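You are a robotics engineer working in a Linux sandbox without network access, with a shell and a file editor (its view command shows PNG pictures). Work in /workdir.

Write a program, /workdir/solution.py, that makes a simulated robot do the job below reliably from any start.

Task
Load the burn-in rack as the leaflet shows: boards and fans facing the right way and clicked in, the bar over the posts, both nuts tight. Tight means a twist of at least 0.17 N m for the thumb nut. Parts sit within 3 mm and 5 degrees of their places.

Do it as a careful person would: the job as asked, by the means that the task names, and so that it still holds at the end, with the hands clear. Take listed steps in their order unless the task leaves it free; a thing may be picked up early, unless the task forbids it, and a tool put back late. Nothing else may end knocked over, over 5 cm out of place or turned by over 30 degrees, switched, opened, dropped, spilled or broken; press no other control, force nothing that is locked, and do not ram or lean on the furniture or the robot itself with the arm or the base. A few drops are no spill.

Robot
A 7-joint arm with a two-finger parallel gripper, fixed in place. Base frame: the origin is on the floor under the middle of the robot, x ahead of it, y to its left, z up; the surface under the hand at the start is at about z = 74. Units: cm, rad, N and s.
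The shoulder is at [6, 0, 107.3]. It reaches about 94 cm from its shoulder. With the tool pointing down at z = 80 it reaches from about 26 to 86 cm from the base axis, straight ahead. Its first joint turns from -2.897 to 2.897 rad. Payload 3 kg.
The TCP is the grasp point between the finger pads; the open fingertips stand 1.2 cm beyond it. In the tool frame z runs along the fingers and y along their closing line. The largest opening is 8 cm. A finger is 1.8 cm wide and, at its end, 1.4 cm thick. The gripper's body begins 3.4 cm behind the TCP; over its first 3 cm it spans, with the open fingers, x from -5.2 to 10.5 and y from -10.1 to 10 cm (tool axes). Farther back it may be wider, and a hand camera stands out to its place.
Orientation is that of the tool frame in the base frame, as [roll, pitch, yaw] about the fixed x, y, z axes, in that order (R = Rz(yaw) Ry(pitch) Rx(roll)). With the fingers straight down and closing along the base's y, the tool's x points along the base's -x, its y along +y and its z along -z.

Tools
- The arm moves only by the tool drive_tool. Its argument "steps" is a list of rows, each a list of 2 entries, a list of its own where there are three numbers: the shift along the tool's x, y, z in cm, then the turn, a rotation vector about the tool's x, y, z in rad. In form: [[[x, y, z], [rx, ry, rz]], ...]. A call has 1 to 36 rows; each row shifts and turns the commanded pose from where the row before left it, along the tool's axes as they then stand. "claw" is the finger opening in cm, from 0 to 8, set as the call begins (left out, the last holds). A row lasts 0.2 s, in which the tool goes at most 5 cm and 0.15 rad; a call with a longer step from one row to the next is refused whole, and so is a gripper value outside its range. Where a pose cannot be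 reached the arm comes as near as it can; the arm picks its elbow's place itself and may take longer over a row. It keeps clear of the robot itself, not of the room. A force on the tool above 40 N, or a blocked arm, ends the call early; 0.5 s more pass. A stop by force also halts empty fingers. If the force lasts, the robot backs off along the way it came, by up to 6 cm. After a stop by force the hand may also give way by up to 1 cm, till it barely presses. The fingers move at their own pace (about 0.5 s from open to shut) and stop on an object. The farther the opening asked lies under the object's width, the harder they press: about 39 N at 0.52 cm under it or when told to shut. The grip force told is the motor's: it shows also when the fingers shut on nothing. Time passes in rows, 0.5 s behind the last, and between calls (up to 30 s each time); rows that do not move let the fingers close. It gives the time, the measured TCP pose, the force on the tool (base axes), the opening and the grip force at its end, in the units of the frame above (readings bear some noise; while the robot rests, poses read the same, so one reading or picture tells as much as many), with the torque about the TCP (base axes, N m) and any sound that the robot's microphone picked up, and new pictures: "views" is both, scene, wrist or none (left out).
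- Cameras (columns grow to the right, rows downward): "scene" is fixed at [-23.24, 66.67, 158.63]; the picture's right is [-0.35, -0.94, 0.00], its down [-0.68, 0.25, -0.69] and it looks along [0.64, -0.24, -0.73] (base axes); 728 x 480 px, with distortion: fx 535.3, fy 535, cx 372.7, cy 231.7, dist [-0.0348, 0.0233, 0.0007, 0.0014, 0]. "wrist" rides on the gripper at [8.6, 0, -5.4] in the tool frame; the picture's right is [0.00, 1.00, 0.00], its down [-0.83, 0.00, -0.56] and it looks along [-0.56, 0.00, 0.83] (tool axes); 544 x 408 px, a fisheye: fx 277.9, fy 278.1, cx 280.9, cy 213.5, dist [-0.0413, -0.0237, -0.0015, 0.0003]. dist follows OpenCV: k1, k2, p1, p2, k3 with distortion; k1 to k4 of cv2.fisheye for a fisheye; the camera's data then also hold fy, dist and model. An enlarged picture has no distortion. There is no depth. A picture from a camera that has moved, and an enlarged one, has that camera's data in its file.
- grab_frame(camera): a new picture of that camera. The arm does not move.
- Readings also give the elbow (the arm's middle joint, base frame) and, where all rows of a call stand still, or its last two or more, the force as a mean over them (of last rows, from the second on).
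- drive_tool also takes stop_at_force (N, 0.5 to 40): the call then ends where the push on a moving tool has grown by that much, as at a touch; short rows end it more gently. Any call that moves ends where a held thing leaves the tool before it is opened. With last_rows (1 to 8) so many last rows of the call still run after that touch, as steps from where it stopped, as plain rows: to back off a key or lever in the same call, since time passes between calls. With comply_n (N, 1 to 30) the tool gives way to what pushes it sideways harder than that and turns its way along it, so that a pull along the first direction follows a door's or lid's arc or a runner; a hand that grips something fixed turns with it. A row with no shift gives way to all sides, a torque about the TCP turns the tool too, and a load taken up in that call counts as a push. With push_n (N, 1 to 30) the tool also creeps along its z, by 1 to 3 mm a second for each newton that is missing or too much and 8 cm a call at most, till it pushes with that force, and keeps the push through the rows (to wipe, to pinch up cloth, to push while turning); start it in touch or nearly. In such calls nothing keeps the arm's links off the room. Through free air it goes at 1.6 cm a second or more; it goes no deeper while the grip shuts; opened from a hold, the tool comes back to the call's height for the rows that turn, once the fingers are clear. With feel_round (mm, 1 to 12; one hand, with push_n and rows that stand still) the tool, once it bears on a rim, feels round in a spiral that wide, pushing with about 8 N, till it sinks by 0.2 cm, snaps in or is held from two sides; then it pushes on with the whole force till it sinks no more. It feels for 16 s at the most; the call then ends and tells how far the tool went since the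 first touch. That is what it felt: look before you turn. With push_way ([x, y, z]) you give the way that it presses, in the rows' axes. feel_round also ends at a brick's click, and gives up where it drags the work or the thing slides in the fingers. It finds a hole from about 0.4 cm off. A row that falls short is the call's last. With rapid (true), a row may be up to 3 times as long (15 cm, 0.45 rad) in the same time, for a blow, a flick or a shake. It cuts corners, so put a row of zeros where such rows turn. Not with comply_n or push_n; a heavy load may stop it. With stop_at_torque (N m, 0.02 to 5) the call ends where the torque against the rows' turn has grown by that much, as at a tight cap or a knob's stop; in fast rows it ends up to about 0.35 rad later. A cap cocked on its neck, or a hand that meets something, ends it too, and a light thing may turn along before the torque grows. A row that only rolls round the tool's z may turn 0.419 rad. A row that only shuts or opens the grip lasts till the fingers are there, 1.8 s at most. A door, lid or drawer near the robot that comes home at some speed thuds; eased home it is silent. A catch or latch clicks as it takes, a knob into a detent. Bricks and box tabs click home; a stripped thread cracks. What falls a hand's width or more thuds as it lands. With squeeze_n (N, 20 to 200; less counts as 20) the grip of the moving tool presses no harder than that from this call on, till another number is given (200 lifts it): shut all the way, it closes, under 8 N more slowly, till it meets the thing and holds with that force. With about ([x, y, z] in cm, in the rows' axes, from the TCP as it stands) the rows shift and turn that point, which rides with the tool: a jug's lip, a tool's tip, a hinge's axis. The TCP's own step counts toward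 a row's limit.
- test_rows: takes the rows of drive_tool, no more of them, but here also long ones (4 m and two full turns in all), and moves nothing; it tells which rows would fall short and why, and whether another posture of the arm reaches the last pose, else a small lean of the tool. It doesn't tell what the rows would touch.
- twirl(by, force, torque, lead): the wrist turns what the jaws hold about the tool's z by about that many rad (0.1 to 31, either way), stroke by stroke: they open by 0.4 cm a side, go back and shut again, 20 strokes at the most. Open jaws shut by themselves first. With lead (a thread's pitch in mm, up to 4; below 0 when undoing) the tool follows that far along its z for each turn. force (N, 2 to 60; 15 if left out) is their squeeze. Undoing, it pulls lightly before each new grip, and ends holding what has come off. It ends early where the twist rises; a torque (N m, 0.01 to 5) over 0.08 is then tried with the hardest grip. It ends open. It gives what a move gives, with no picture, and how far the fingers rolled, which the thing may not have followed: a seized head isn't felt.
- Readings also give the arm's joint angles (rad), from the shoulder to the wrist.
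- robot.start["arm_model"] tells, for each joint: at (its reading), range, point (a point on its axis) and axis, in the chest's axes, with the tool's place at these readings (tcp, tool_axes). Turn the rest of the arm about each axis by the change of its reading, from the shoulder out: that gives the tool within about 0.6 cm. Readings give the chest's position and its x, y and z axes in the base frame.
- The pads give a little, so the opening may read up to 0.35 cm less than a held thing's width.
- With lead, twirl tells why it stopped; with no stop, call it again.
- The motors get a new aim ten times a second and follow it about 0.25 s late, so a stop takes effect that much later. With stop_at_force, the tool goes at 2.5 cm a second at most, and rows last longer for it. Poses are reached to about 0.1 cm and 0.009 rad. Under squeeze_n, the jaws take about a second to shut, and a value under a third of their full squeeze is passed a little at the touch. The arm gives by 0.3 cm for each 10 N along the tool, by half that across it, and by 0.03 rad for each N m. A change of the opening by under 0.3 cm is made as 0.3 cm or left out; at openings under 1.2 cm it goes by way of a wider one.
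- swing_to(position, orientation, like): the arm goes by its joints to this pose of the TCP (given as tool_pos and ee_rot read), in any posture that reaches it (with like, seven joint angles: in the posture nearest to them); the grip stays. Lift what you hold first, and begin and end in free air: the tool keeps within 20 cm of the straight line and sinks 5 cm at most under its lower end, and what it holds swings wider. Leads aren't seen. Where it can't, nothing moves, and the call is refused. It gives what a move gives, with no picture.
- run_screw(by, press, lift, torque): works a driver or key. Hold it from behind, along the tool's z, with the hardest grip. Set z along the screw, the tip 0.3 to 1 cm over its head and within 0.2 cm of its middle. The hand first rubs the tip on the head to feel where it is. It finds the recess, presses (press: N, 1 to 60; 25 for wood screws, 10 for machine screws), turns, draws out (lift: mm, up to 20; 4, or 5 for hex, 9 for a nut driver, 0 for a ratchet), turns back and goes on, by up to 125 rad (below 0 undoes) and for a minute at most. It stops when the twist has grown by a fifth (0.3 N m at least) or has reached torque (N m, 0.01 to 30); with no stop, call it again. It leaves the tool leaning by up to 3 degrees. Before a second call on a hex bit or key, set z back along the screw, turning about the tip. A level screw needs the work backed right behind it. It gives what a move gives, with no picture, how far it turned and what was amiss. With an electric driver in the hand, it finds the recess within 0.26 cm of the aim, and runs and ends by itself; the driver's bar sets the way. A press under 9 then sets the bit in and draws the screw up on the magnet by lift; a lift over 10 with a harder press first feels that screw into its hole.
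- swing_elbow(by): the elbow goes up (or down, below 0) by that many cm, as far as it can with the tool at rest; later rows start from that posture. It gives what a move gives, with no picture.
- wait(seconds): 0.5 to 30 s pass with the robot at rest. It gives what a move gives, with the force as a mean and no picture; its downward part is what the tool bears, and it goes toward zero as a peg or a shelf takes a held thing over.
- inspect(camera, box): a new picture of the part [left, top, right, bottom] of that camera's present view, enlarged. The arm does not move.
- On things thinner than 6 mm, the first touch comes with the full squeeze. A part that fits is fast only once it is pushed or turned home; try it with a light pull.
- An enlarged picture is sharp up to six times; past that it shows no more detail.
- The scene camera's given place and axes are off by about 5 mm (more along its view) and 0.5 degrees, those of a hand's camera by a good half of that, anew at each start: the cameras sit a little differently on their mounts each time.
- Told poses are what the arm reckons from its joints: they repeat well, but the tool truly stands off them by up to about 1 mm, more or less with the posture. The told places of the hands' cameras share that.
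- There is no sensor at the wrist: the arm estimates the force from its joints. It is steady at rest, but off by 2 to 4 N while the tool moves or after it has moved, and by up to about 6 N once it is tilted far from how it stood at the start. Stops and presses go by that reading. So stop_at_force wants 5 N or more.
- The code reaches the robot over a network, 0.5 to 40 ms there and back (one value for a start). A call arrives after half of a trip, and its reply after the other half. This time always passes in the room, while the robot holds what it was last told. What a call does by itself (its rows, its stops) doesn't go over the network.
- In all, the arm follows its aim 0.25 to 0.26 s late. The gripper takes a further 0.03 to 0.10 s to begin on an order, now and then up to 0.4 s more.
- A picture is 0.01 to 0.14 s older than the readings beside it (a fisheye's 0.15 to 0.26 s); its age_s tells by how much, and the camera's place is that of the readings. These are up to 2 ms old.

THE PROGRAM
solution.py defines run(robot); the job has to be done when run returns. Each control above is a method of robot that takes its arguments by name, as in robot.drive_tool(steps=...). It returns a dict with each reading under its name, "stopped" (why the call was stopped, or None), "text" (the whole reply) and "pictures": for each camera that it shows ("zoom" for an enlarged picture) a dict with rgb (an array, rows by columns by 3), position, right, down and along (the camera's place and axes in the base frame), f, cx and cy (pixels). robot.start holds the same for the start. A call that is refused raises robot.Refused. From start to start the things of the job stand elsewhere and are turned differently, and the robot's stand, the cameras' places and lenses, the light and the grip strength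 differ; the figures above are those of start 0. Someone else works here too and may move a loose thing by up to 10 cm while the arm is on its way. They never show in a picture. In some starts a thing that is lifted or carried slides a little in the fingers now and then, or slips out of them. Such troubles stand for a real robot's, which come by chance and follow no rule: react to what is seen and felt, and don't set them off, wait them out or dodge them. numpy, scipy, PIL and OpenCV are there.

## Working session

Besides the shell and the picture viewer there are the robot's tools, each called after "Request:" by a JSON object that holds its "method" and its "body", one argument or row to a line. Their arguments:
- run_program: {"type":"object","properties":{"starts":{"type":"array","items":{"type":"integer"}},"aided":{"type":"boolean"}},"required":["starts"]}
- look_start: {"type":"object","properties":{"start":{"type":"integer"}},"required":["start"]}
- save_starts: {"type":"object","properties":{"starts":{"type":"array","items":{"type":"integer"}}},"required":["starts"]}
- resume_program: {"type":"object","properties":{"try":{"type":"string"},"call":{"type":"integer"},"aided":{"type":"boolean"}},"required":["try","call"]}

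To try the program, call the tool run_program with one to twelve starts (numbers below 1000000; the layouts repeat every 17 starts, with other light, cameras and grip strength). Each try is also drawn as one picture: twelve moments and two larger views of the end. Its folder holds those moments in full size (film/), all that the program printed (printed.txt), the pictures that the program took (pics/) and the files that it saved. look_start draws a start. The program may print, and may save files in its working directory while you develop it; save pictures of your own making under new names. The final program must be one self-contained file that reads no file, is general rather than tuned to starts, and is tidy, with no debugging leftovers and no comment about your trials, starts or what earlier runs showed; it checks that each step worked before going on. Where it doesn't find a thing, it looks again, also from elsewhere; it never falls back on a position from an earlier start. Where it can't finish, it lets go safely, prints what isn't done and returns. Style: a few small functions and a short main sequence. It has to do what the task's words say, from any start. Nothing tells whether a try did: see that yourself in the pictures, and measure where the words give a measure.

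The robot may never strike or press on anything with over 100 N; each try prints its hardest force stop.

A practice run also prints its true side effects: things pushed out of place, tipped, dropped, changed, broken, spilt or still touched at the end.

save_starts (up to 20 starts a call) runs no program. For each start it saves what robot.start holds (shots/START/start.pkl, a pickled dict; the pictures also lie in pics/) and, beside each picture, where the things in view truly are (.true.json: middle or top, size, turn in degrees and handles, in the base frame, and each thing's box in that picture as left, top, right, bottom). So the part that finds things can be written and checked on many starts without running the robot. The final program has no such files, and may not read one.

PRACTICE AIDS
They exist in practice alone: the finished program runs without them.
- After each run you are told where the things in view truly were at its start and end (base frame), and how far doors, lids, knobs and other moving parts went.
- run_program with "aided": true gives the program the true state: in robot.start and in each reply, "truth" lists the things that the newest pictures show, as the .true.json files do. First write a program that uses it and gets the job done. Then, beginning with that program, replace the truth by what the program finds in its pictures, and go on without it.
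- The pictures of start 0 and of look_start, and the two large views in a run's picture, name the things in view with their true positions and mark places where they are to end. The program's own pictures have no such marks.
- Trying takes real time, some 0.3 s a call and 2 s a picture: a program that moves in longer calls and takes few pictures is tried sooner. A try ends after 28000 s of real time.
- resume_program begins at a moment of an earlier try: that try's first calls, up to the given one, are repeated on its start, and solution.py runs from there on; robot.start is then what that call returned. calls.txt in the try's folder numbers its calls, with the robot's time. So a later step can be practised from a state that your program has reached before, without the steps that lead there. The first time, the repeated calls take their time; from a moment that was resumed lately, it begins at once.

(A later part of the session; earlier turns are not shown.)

View /workdir/v/sc0.png

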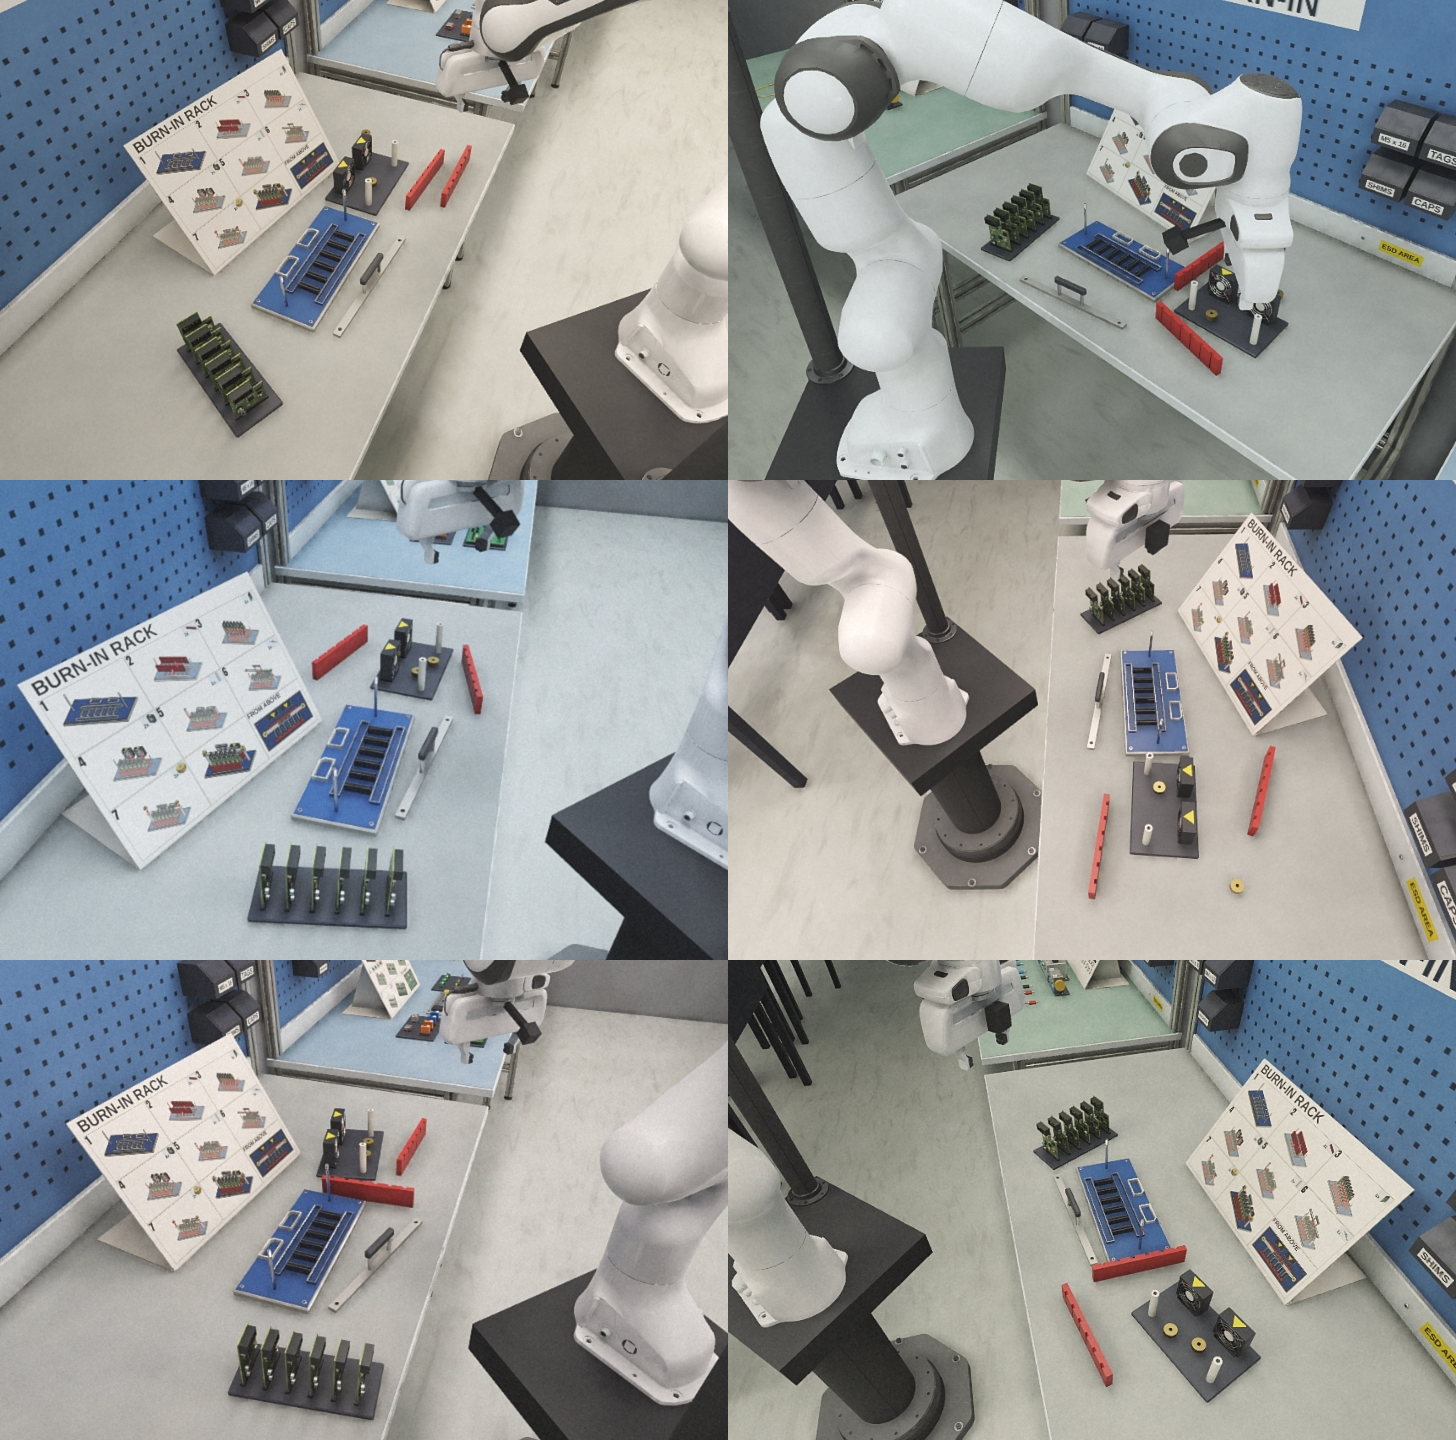

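View /workdir/v/sc1.png

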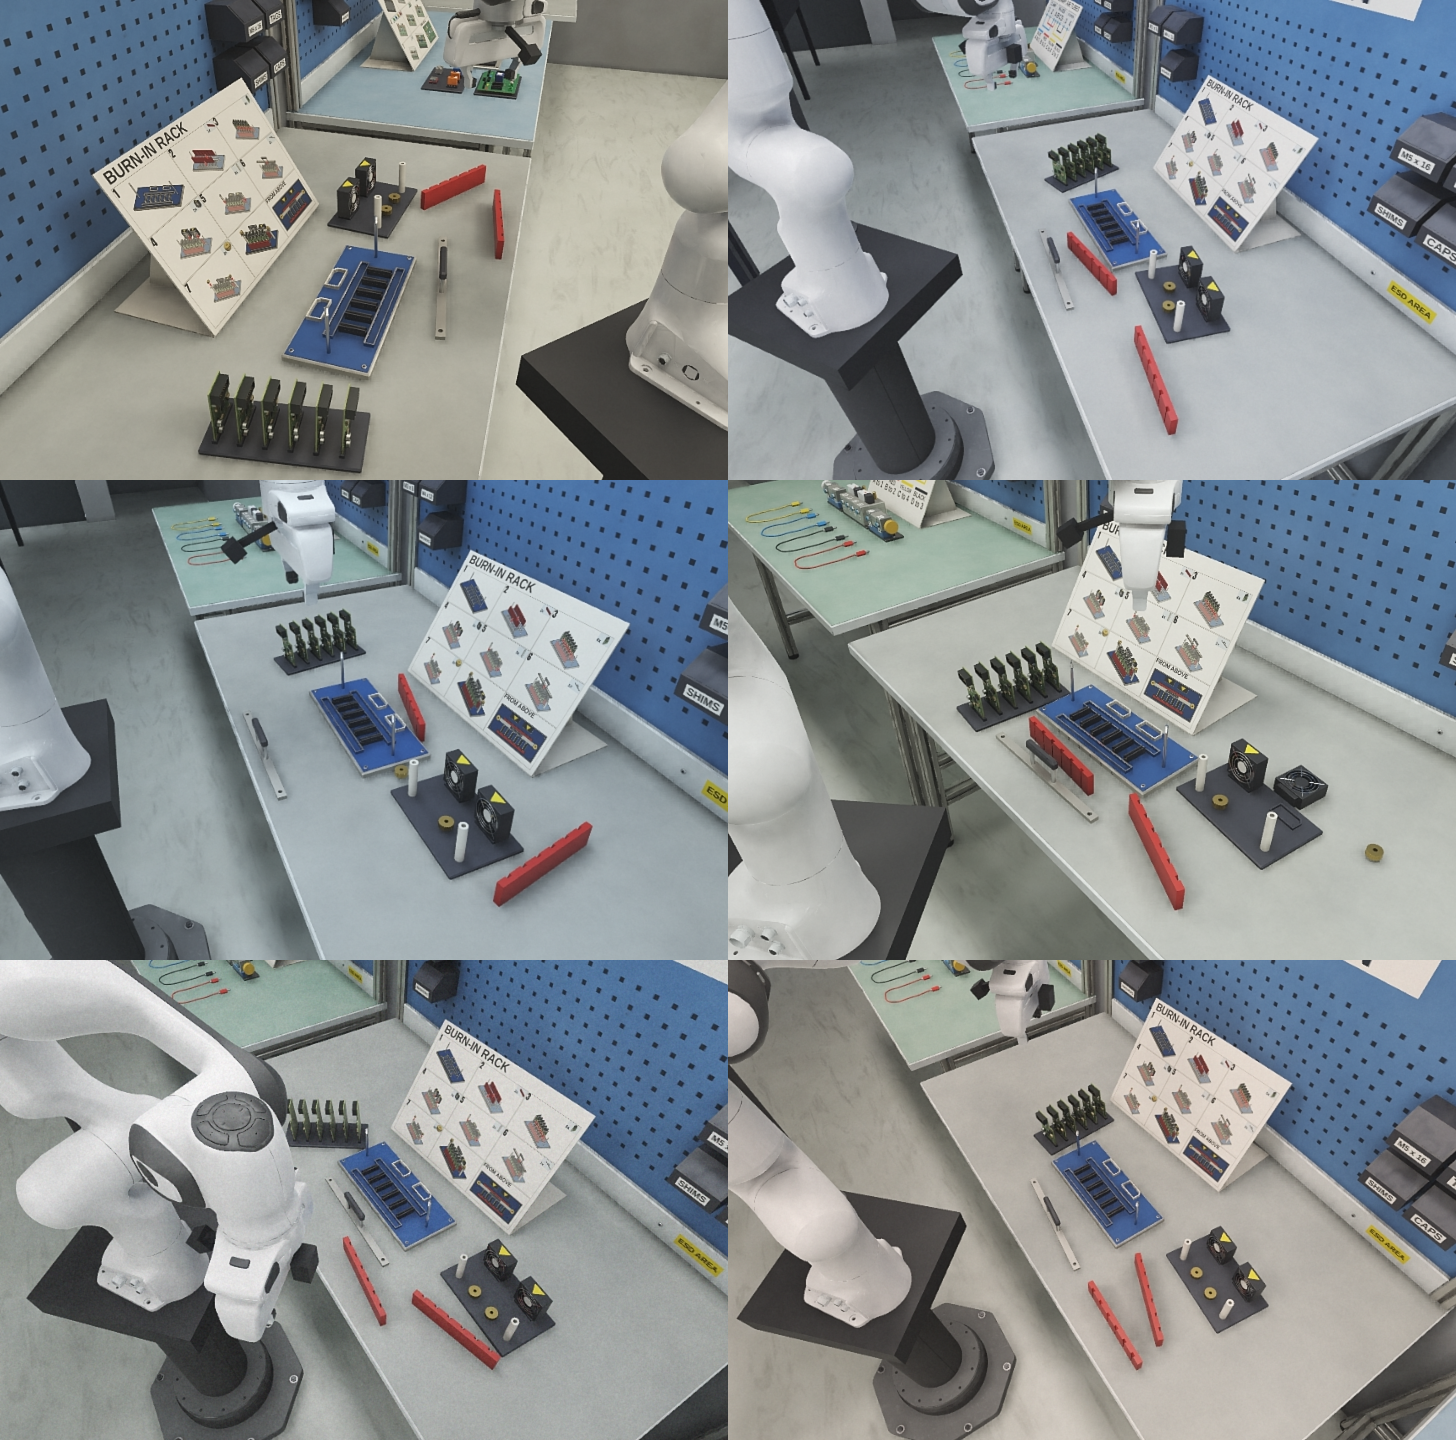

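View /workdir/v/sc2.png

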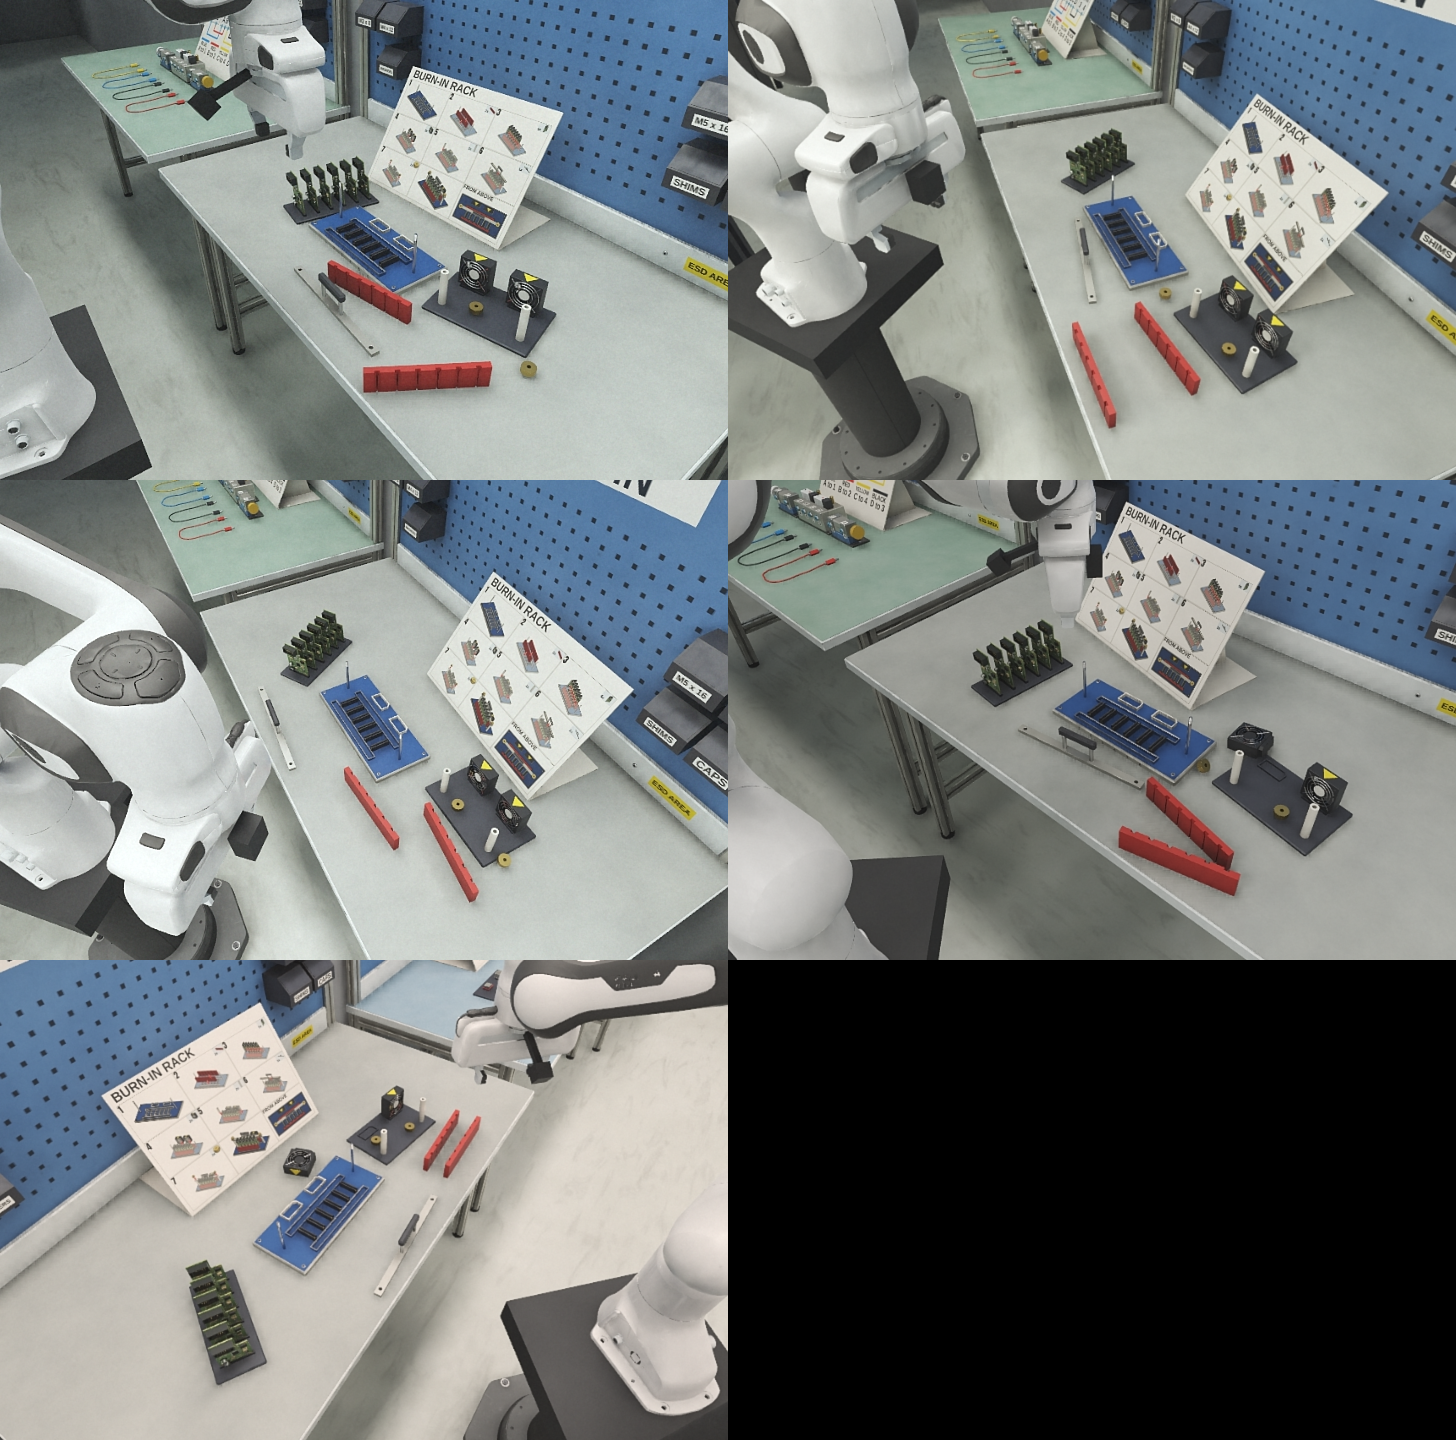

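```bash
cd /workdir && cat > solution.py <<'E'
import numpy as np
def run(robot):
    print(robot.start.keys())
    for box in ([10,90,330,400],[40,180,160,260],[130,140,250,220],[190,100,310,180],[80,240,200,320],[160,190,280,270],[220,160,340,240],[120,290,240,370],[170,240,290,320],[220,200,340,280],[280,190,430,360],[360,120,480,220],[240,350,420,460],[380,230,480,345]):
        r=robot.inspect(camera='scene',box=box)
        p=r['pictures']['zoom']
        print(r['text'],{k:(v if k!='rgb' else v.shape) for k,v in p.items()})
E
```

```text
(no output)
```

Request:
{"method": "run_program", "body": {
  "starts": [2],
  "aided": true
}}

```text
start 2: the program ran to its end; ended at 0 s after 14 calls; force stops 0; side effects: none; picture: runs/002_start2/film.png
truly, at the start (base frame, cm): card guide middle [73.4, 28.2, 76.1], turned 116.0 degrees; spacer sleeve middle [54.7, 20.3, 78.2], turned -49.0 degrees; card guide middle [51.2, 10.3, 76.1], turned 150.0 degrees; spacer sleeve middle [64.5, 9.0, 78.2], turned -49.0 degrees; hold-down bar middle [36.1, 31.7, 76.8], turned -53.0 degrees; burn-in board middle [15.7, 51.3, 79.4], turned -123.0 degrees; burn-in board middle [17.6, 54.0, 79.4], turned -123.0 degrees; burn-in board middle [19.4, 56.8, 79.4], turned -123.0 degrees; burn-in board middle [21.2, 59.5, 79.4], turned -123.0 degrees; burn-in board middle [23.0, 62.3, 79.4], turned -123.0 degrees; burn-in board middle [24.8, 65.1, 79.4], turned -123.0 degrees; cooling fan middle [62.0, 23.0, 78.2], turned -49.0 degrees; thumb nut middle [58.7, 18.4, 75.5], turned 150.0 degrees; cooling fan middle [68.3, 15.8, 78.2], turned -49.0 degrees; thumb nut middle [60.4, 13.3, 75.5], turned 7.0 degrees; fittings holder middle [62.2, 16.9, 75.1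], turned -49.0 degrees
truly, at the end (base frame, cm): card guide middle [73.4, 28.2, 76.1], turned 116.0 degrees; spacer sleeve middle [54.7, 20.3, 78.2], turned -49.0 degrees; card guide middle [51.2, 10.3, 76.1], turned 150.0 degrees; spacer sleeve middle [64.5, 9.0, 78.2], turned -49.0 degrees; hold-down bar middle [36.1, 31.7, 76.8], turned -53.0 degrees; burn-in board middle [15.7, 51.3, 79.4], turned -123.0 degrees; burn-in board middle [17.6, 54.0, 79.4], turned -123.0 degrees; burn-in board middle [19.4, 56.8, 79.4], turned -123.0 degrees; burn-in board middle [21.2, 59.5, 79.4], turned -123.0 degrees; burn-in board middle [23.0, 62.3, 79.4], turned -123.0 degrees; burn-in board middle [24.8, 65.1, 79.4], turned -123.0 degrees; cooling fan middle [62.0, 23.0, 78.2], turned -49.0 degrees; thumb nut middle [58.7, 18.4, 75.5], turned 150.0 degrees; cooling fan middle [68.3, 15.8, 78.2], turned -49.0 degrees; thumb nut middle [60.4, 13.3, 75.5], turned 7.0 degrees; fittings holder middle [62.2, 16.9, 75.1], turned -49.0 degrees
 3573.8, 'cx': 1276.5, 'cy': 249.9, 'age_s': 0.093, 'rgb': (479, 728, 3)}
5.96 times; it has an f, cx and cy of its own {'position': array([-24.59,  78.88, 143.9 ]), 'right': array([-0.5128, -0.8585,  0.    ]), 'down': array([-0.5147,  0.3074, -0.8003]), 'along': array([ 0.6871, -0.4104, -0.5995]), 'f': 3581.2, 'cx': 918.5, 'cy': 429.3, 'age_s': 0.056, 'rgb': (479, 728, 3)}
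5.92 times; it has an f, cx and cy of its own {'position': array([-24.59,  78.88, 143.9 ]), 'right': array([-0.5128, -0.8585,  0.    ]), 'down': array([-0.5147,  0.3074, -0.8003]), 'along': array([ 0.6871, -0.4104, -0.5995]), 'f': 3555.2, 'cx': 1512.0, 'cy': -346.2, 'age_s': 0.076, 'rgb': (479, 728, 3)}
5.96 times; it has an f, cx and cy of its own {'position': array([-24.59,  78.88, 143.9 ]), 'right': array([-0.5128, -0.8585,  0.    ]), 'down': array([-0.5147,  0.3074, -0.8003]), 'along': array([ 0.6871, -0.4104, -0.5995]), 'f': 3577.6, 'cx': 1217.5, 'cy': -49.7, 'age_s': 0.096, 'rgb': (479, 728, 3)}
5.96 times; it has an f, cx and cy of its own {'position': array([-24.59,  78.88, 143.9 ]), 'right': array([-0.5128, -0.8585,  0.    ]), 'down': array([-0.5147,  0.3074, -0.8003]), 'along': array([ 0.6871, -0.4104, -0.5995]), 'f': 3581.2, 'cx': 918.3, 'cy': 189.8, 'age_s': 0.059, 'rgb': (479, 728, 3)}
2.81 times; it has an f, cx and cy of its own {'position': array([-24.59,  78.88, 143.9 ]), 'right': array([-0.5128, -0.8585,  0.    ]), 'down': array([-0.5147,  0.3074, -0.8003]), 'along': array([ 0.6871, -0.4104, -0.5995]), 'f': 1687.4, 'cx': 414.0, 'cy': 117.5, 'age_s': 0.089, 'rgb': (479, 728, 3)}
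4.77 times; it has an f, cx and cy of its own {'position': array([-24.59,  78.88, 143.9 ]), 'right': array([-0.5128, -0.8585,  0.    ]), 'down': array([-0.5147,  0.3074, -0.8003]), 'along': array([ 0.6871, -0.4104, -0.5995]), 'f': 2867.5, 'cx': 137.8, 'cy': 534.6, 'age_s': 0.052, 'rgb': (479, 728, 3)}
4.02 times; it has an f, cx and cy of its own {'position': array([-24.59,  78.88, 143.9 ]), 'right': array([-0.5128, -0.8585,  0.    ]), 'down': array([-0.5147,  0.3074, -0.8003]), 'along': array([ 0.6871, -0.4104, -0.5995]), 'f': 2414.9, 'cx': 537.4, 'cy': -460.6, 'age_s': 0.072, 'rgb': (479, 728, 3)}
4.16 times; it has an f, cx and cy of its own {'position': array([-24.59,  78.88, 143.9 ]), 'right': array([-0.5128, -0.8585,  0.    ]), 'down': array([-0.5147,  0.3074, -0.8003]), 'along': array([ 0.6871, -0.4104, -0.5995]), 'f': 2497.2, 'cx': 125.5, 'cy': 6.9, 'age_s': 0.102, 'rgb': (479, 728, 3)}
```

```bash
cd /workdir && ls -R runs/002_start2 | head -70; cat runs/002_start2/calls.txt; head -c 600 runs/002_start2/printed.txt; cat > mont.py <<'E'
import sys,cv2,numpy as np
def mont(files,out,cols=2,w=None):
    ims=[cv2.imread(f) for f in files]
    if w: ims=[cv2.resize(i,(w,int(i.shape[0]*w/i.shape[1])),interpolation=cv2.INTER_AREA) for i in ims]
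    H=max(i.shape[0] for i in ims);W=max(i.shape[1] for i in ims)
    rows=(len(ims)+cols-1)//cols
    M=np.zeros((rows*H,cols*W,3),np.uint8)
    for k,i in enumerate(ims):
        M[k//cols*H:k//cols*H+i.shape[0],k%cols*W:k%cols*W+i.shape[1]]=i
        cv2.putText(M,files[k].split('/')[-1],(k%cols*W+3,k//cols*H+12),0,0.4,(255,0,255),1)
    cv2.imwrite(out,M)
if __name__=='__main__':
    mont(sys.argv[4:],sys.argv[1],int(sys.argv[2]),int(sys.argv[3]))
E
f=$(ls runs/002_start2/pics/*zoom.png); python3 mont.py v/a.png 2 0 $(echo $f | cut -d' ' -f2-5);python3 mont.py v/b.png 2 0 $(echo $f | cut -d' ' -f6-10); python3 mont.py v/c.png 2 0 $(echo $f | cut -d' ' -f11-14)
```

```text
runs/002_start2:
calls.txt
film
film.png
pics
printed.txt
solution.py

runs/002_start2/film:
00_0s.png
01_0s.png
02_0s.png
03_0s.png
04_0s.png
05_0s.png
06_0s.png
07_0s.png
08_0s.png
09_0s.png
10_0s.png
11_0s.png

runs/002_start2/pics:
000_scene.json
000_scene.png
000_wrist.json
000_wrist.png
001_zoom.json
001_zoom.png
002_zoom.json
002_zoom.png
003_zoom.json
003_zoom.png
004_zoom.json
004_zoom.png
005_zoom.json
005_zoom.png
006_zoom.json
006_zoom.png
007_zoom.json
007_zoom.png
008_zoom.json
008_zoom.png
009_zoom.json
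009_zoom.png
010_zoom.json
010_zoom.png
011_zoom.json
011_zoom.png
012_zoom.json
012_zoom.png
013_zoom.json
013_zoom.png
014_zoom.json
014_zoom.png
1 0.0 s inspect
2 0.1 s inspect
3 0.1 s inspect
4 0.1 s inspect
5 0.1 s inspect
6 0.2 s inspect
7 0.2 s inspect
8 0.2 s inspect
9 0.2 s inspect
10 0.3 s inspect
11 0.3 s inspect
12 0.3 s inspect
13 0.3 s inspect
14 0.4 s inspect
dict_keys(['stopped', 'text', 'time_s', 'tool_pos', 'ee_rot', 'force', 'moment', 'opening', 'gripper_force', 'joint angles', 'elbow', 'chest position', 'chest axes', 'truth', 'pictures', 'arm_model'])
1.52 times; it has an f, cx and cy of its own {'position': array([-24.59,  78.88, 143.9 ]), 'right': array([-0.5128, -0.8585,  0.    ]), 'down': array([-0.5147,  0.3074, -0.8003]), 'along': array([ 0.6871, -0.4104, -0.5995]), 'f': 915.7, 'cx': 584.0, 'cy': 219.2, 'age_s': 0.096, 'rgb': (479, 728, 3)}
5.92 times; it has an f, cx and cy of its own {'position': array([-24.59,  78.88, 143.9 ]), 'righ
```

View /workdir/v/a.png

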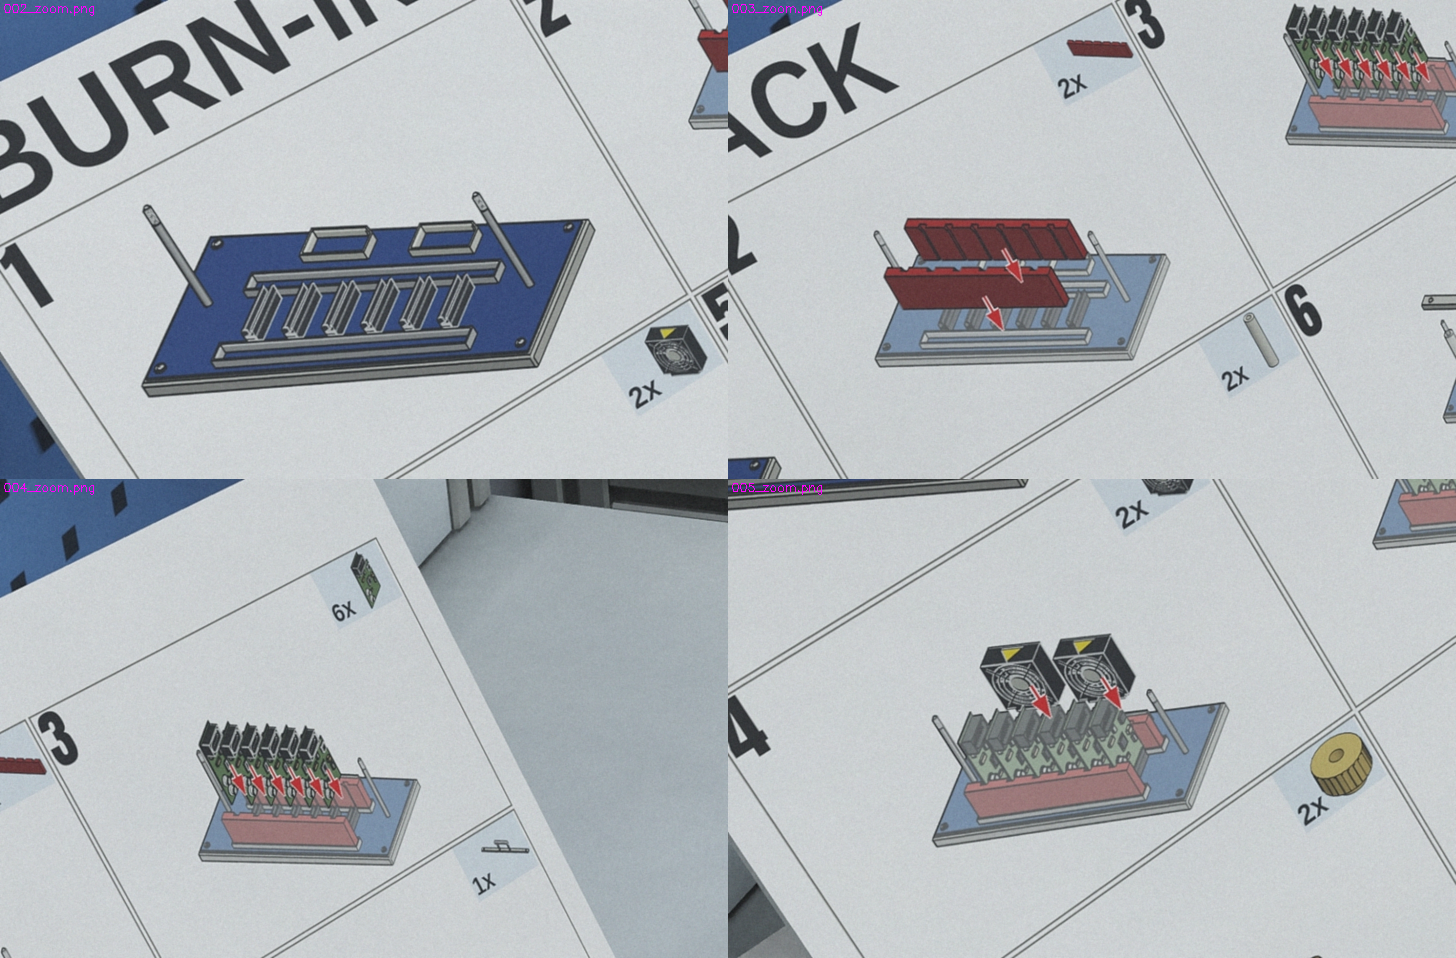

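View /workdir/v/b.png

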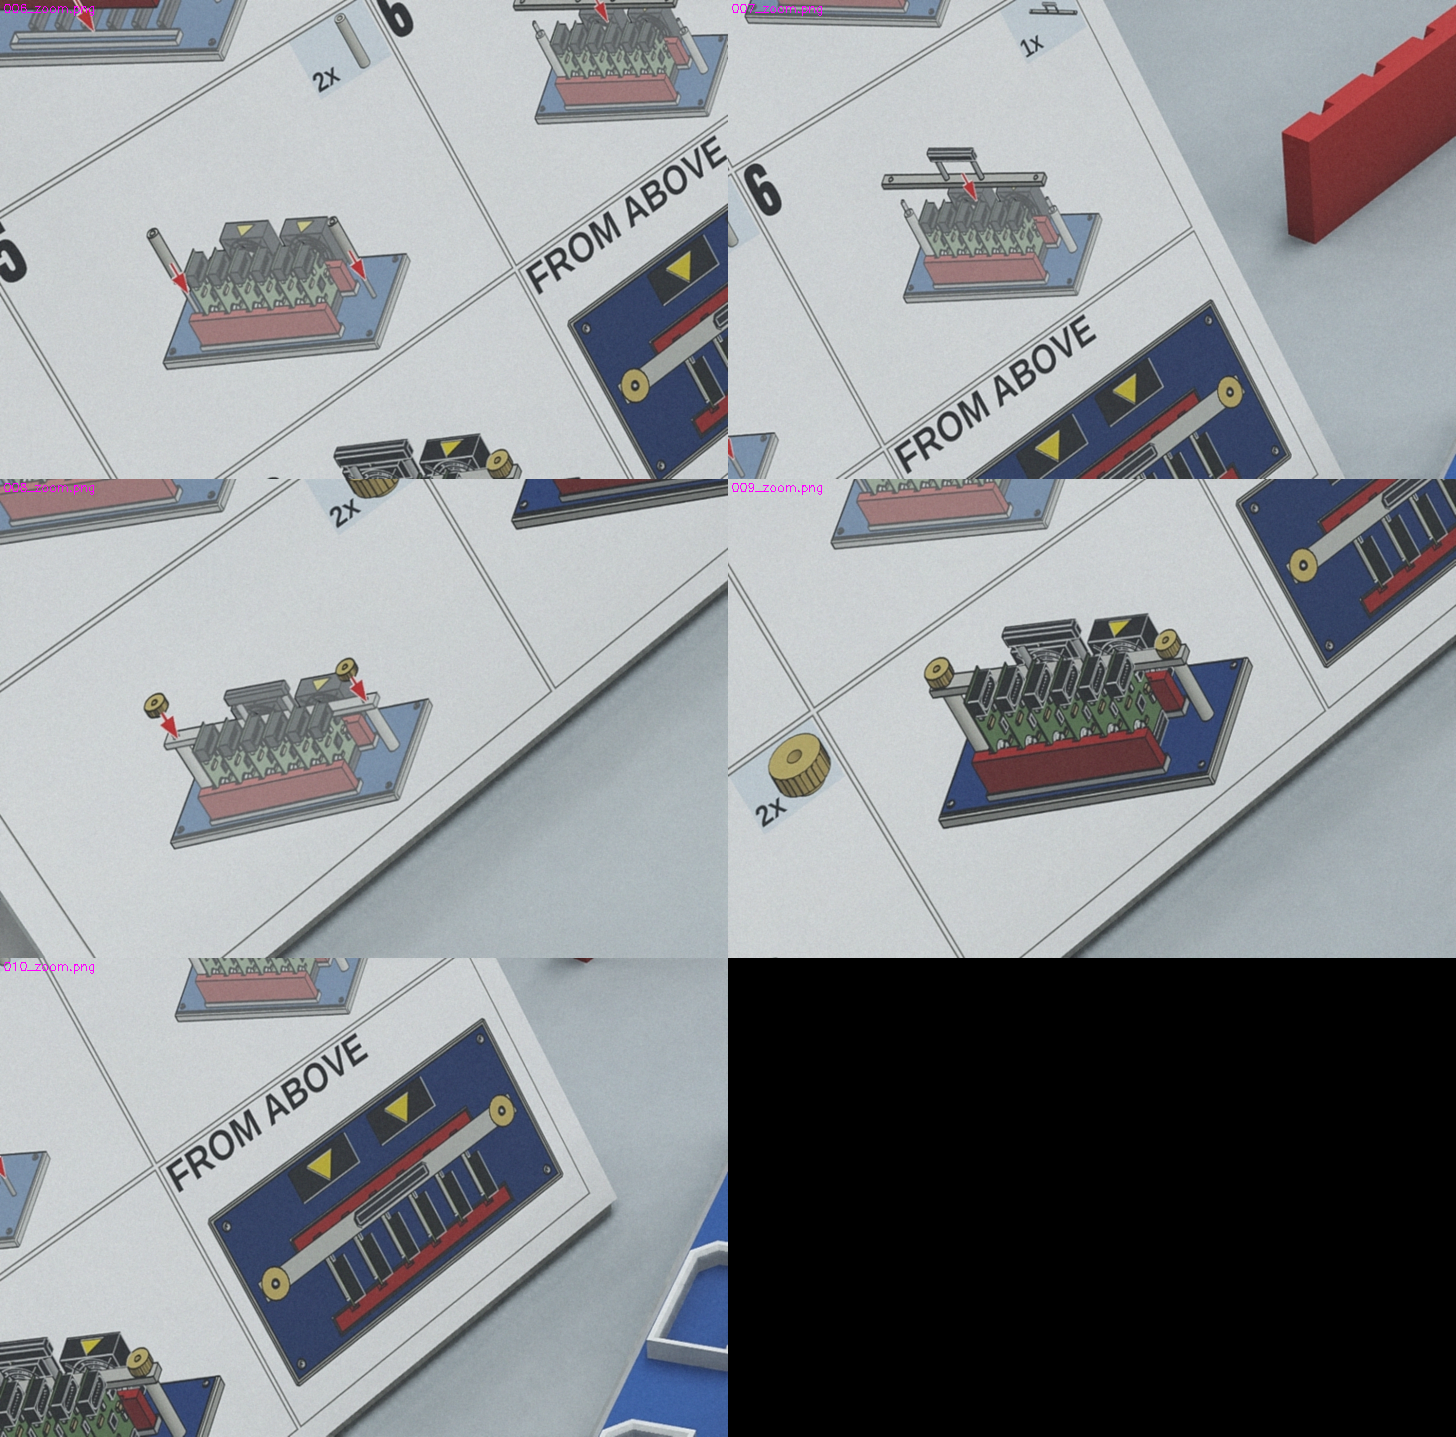

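View /workdir/v/c.png

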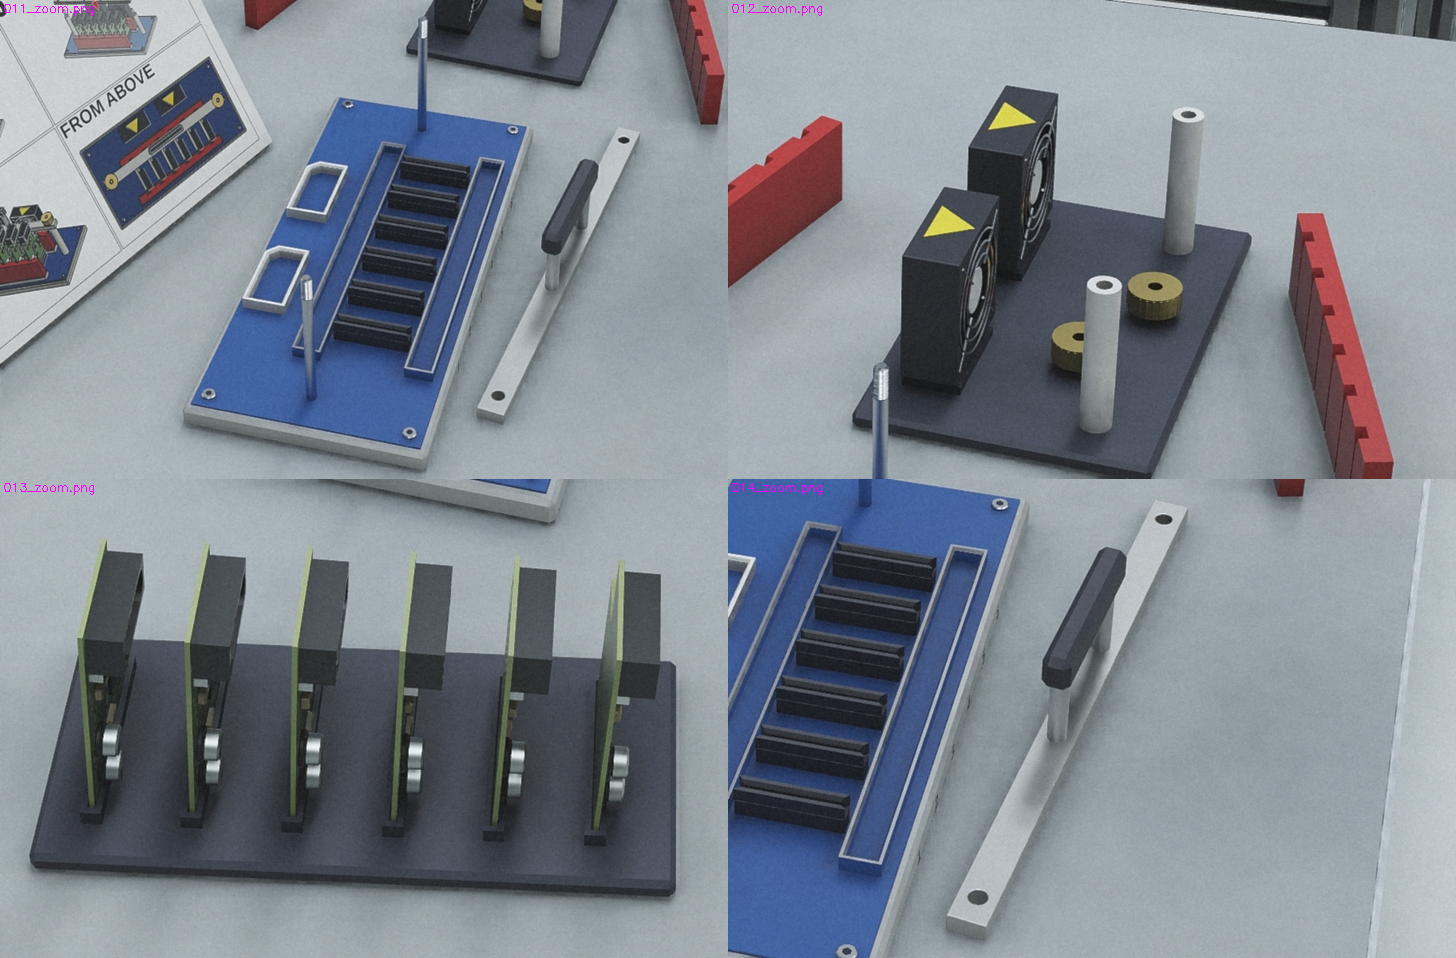

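Request:
{"method": "look_start", "body": {
  "start": 15
}}

```text
time_s: 0.0
tool_pos: [37.45, 41.56, 106.92]
ee_rot: [-3.14, 0.0, -3.141]
force: [0.0, 0.0, 0.0]
moment: [0.0, 0.0, 0.0]
opening: 7.99
gripper_force: 0.2
joint angles: [0.916, -0.073, 0.009, 2.161, 0.0, 1.056, 0.923]
elbow: [9.5, 4.69, 139.39]
chest position: [-0.0, 0.02, 107.32]
chest axes: [[1.0, -0.0002, 0.0], [0.0002, 1.0, 0.0], [0.0, 0.0, 1.0]]
pictures: runs/003_start15/pics/000_scene.png, runs/003_start15/pics/000_wrist.png
```

View /workdir/runs/002_start2/film.png

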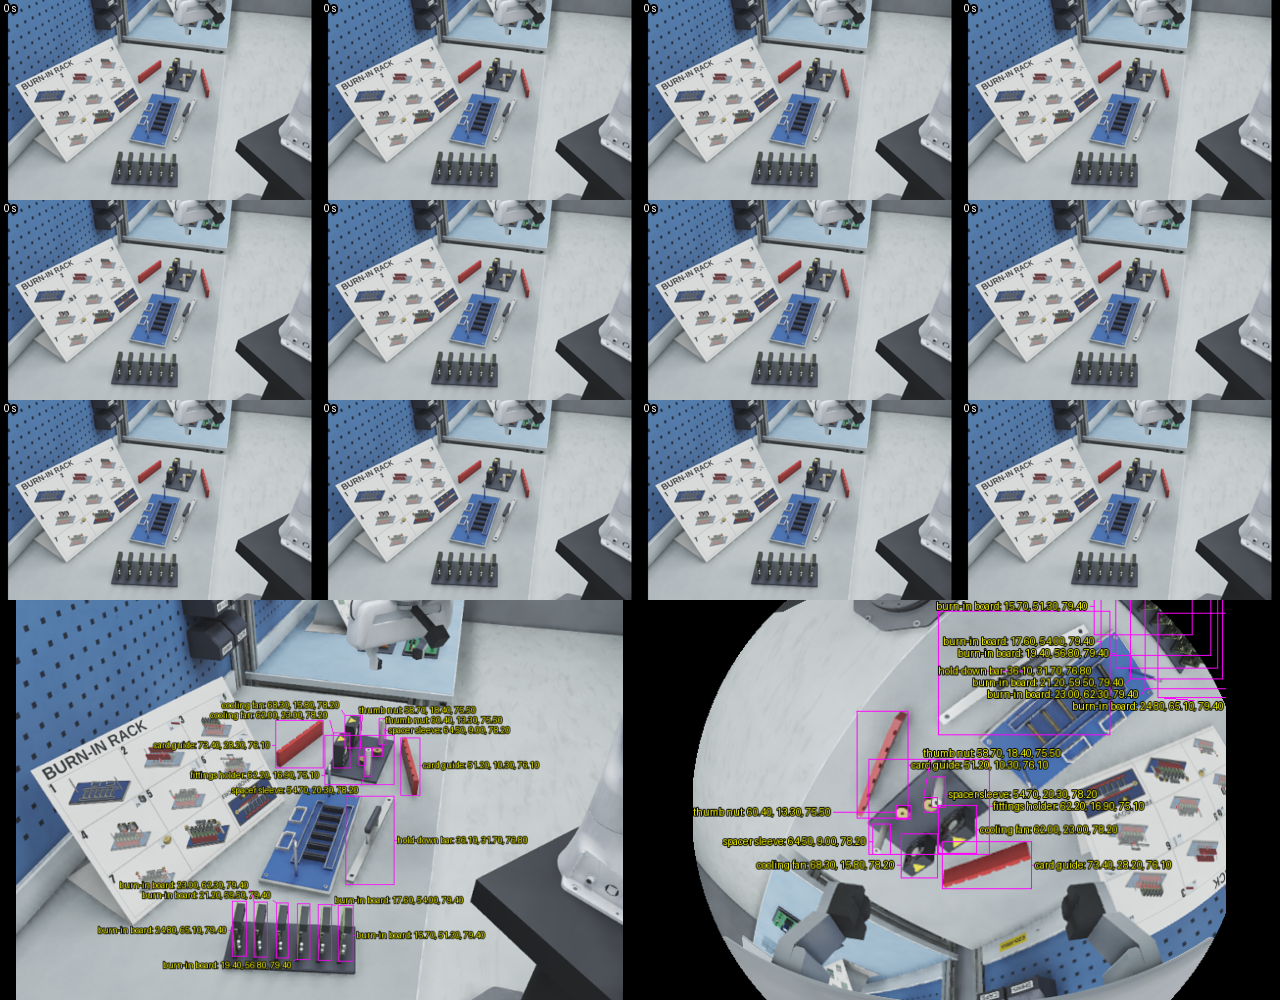

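```bash
cd /workdir && mkdir -p dev && cat > dev/lib0.py <<'E'
import numpy as np, cv2, pickle, time
from scipy.spatial.transform import Rotation as Rot
def rz(a): return Rot.from_rotvec([0,0,a]).as_matrix()
def ry(a): return Rot.from_rotvec([0,a,0]).as_matrix()
def rx(a): return Rot.from_rotvec([a,0,0]).as_matrix()
DOWN=np.diag([-1.,1,-1])
def tool(yaw,pitch=0,roll=0): return rz(yaw)@DOWN@ry(pitch)@rx(roll)
class Arm:
    def __init__(s,robot): s.r=robot; s.take(robot.start); s.log=[]
    def take(s,o):
        s.o=o
        if 'tool_pos' in o:
            s.p=np.array(o['tool_pos'],float); s.R=Rot.from_euler('xyz',o['ee_rot']).as_matrix()
        return o
    def rows(s,p,R,step=4.5,ang=0.14):
        d=np.array(p)-s.p; w=Rot.from_matrix(s.R.T@R).as_rotvec()
        n=int(max(1,np.ceil(np.linalg.norm(d)/step),np.ceil(np.linalg.norm(w)/ang)))
        return [[((s.R@Rot.from_rotvec(w*i/n).as_matrix()).T@d/n).tolist(),(w/n).tolist()] for i in range(n)]
    def go(s,p,R=None,step=4.5,**k):
        R=s.R if R is None else R
        t=time.time()
        o=s.take(s.r.drive_tool(steps=s.rows(p,R,step),**k))
        print('go',np.round(p,2),'err',np.round(s.p-p,3),np.round(Rot.from_matrix(R.T@s.R).as_rotvec(),4),o['stopped'],o['force'],o['opening'],o['joint angles'],'t',o['time_s'],round(time.time()-t,2))
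        return o
    def pic(s,box=None,tag=''):
        t=time.time()
        o=s.r.grab_frame(camera='wrist') if box is None else s.r.inspect(camera='wrist',box=box)
        P=list(o['pictures'].values())[0]
        s.log.append(dict(P,tag=tag,p=s.p,R=s.R,o={k:v for k,v in s.o.items() if k!='pictures'}))
        print('pic',tag,o['text'][:200],P['f'],P['cx'],P['cy'],round(time.time()-t,2))
        return P
    def save(s): pickle.dump(s.log,open('log.pkl','wb'))
E
cat > dev/e1.py <<'E'
def run(robot):
    A=Arm(robot)
    c=np.array([43.,37.,75.5])
    for yaw,pitch,d in [(40,34,25),(40,0,22),(130,20,22),(-50,20,22),(40,-15,22)]:
        R=tool(np.radians(yaw),np.radians(pitch))
        al=R@np.array([-.56,0,.83]); cam=c-al*(d+8)
        p=cam-R@np.array([8.6,0,-5.4])
        p[2]=max(p[2],95)
        o=A.go(p,R)
        print(o['text'])
        A.pic(tag='f')
        A.pic([281-160,213-120,281+160,213+120],'z')
    A.save()
E
cat dev/lib0.py dev/e1.py > solution.py
```

```text
(no output)
```

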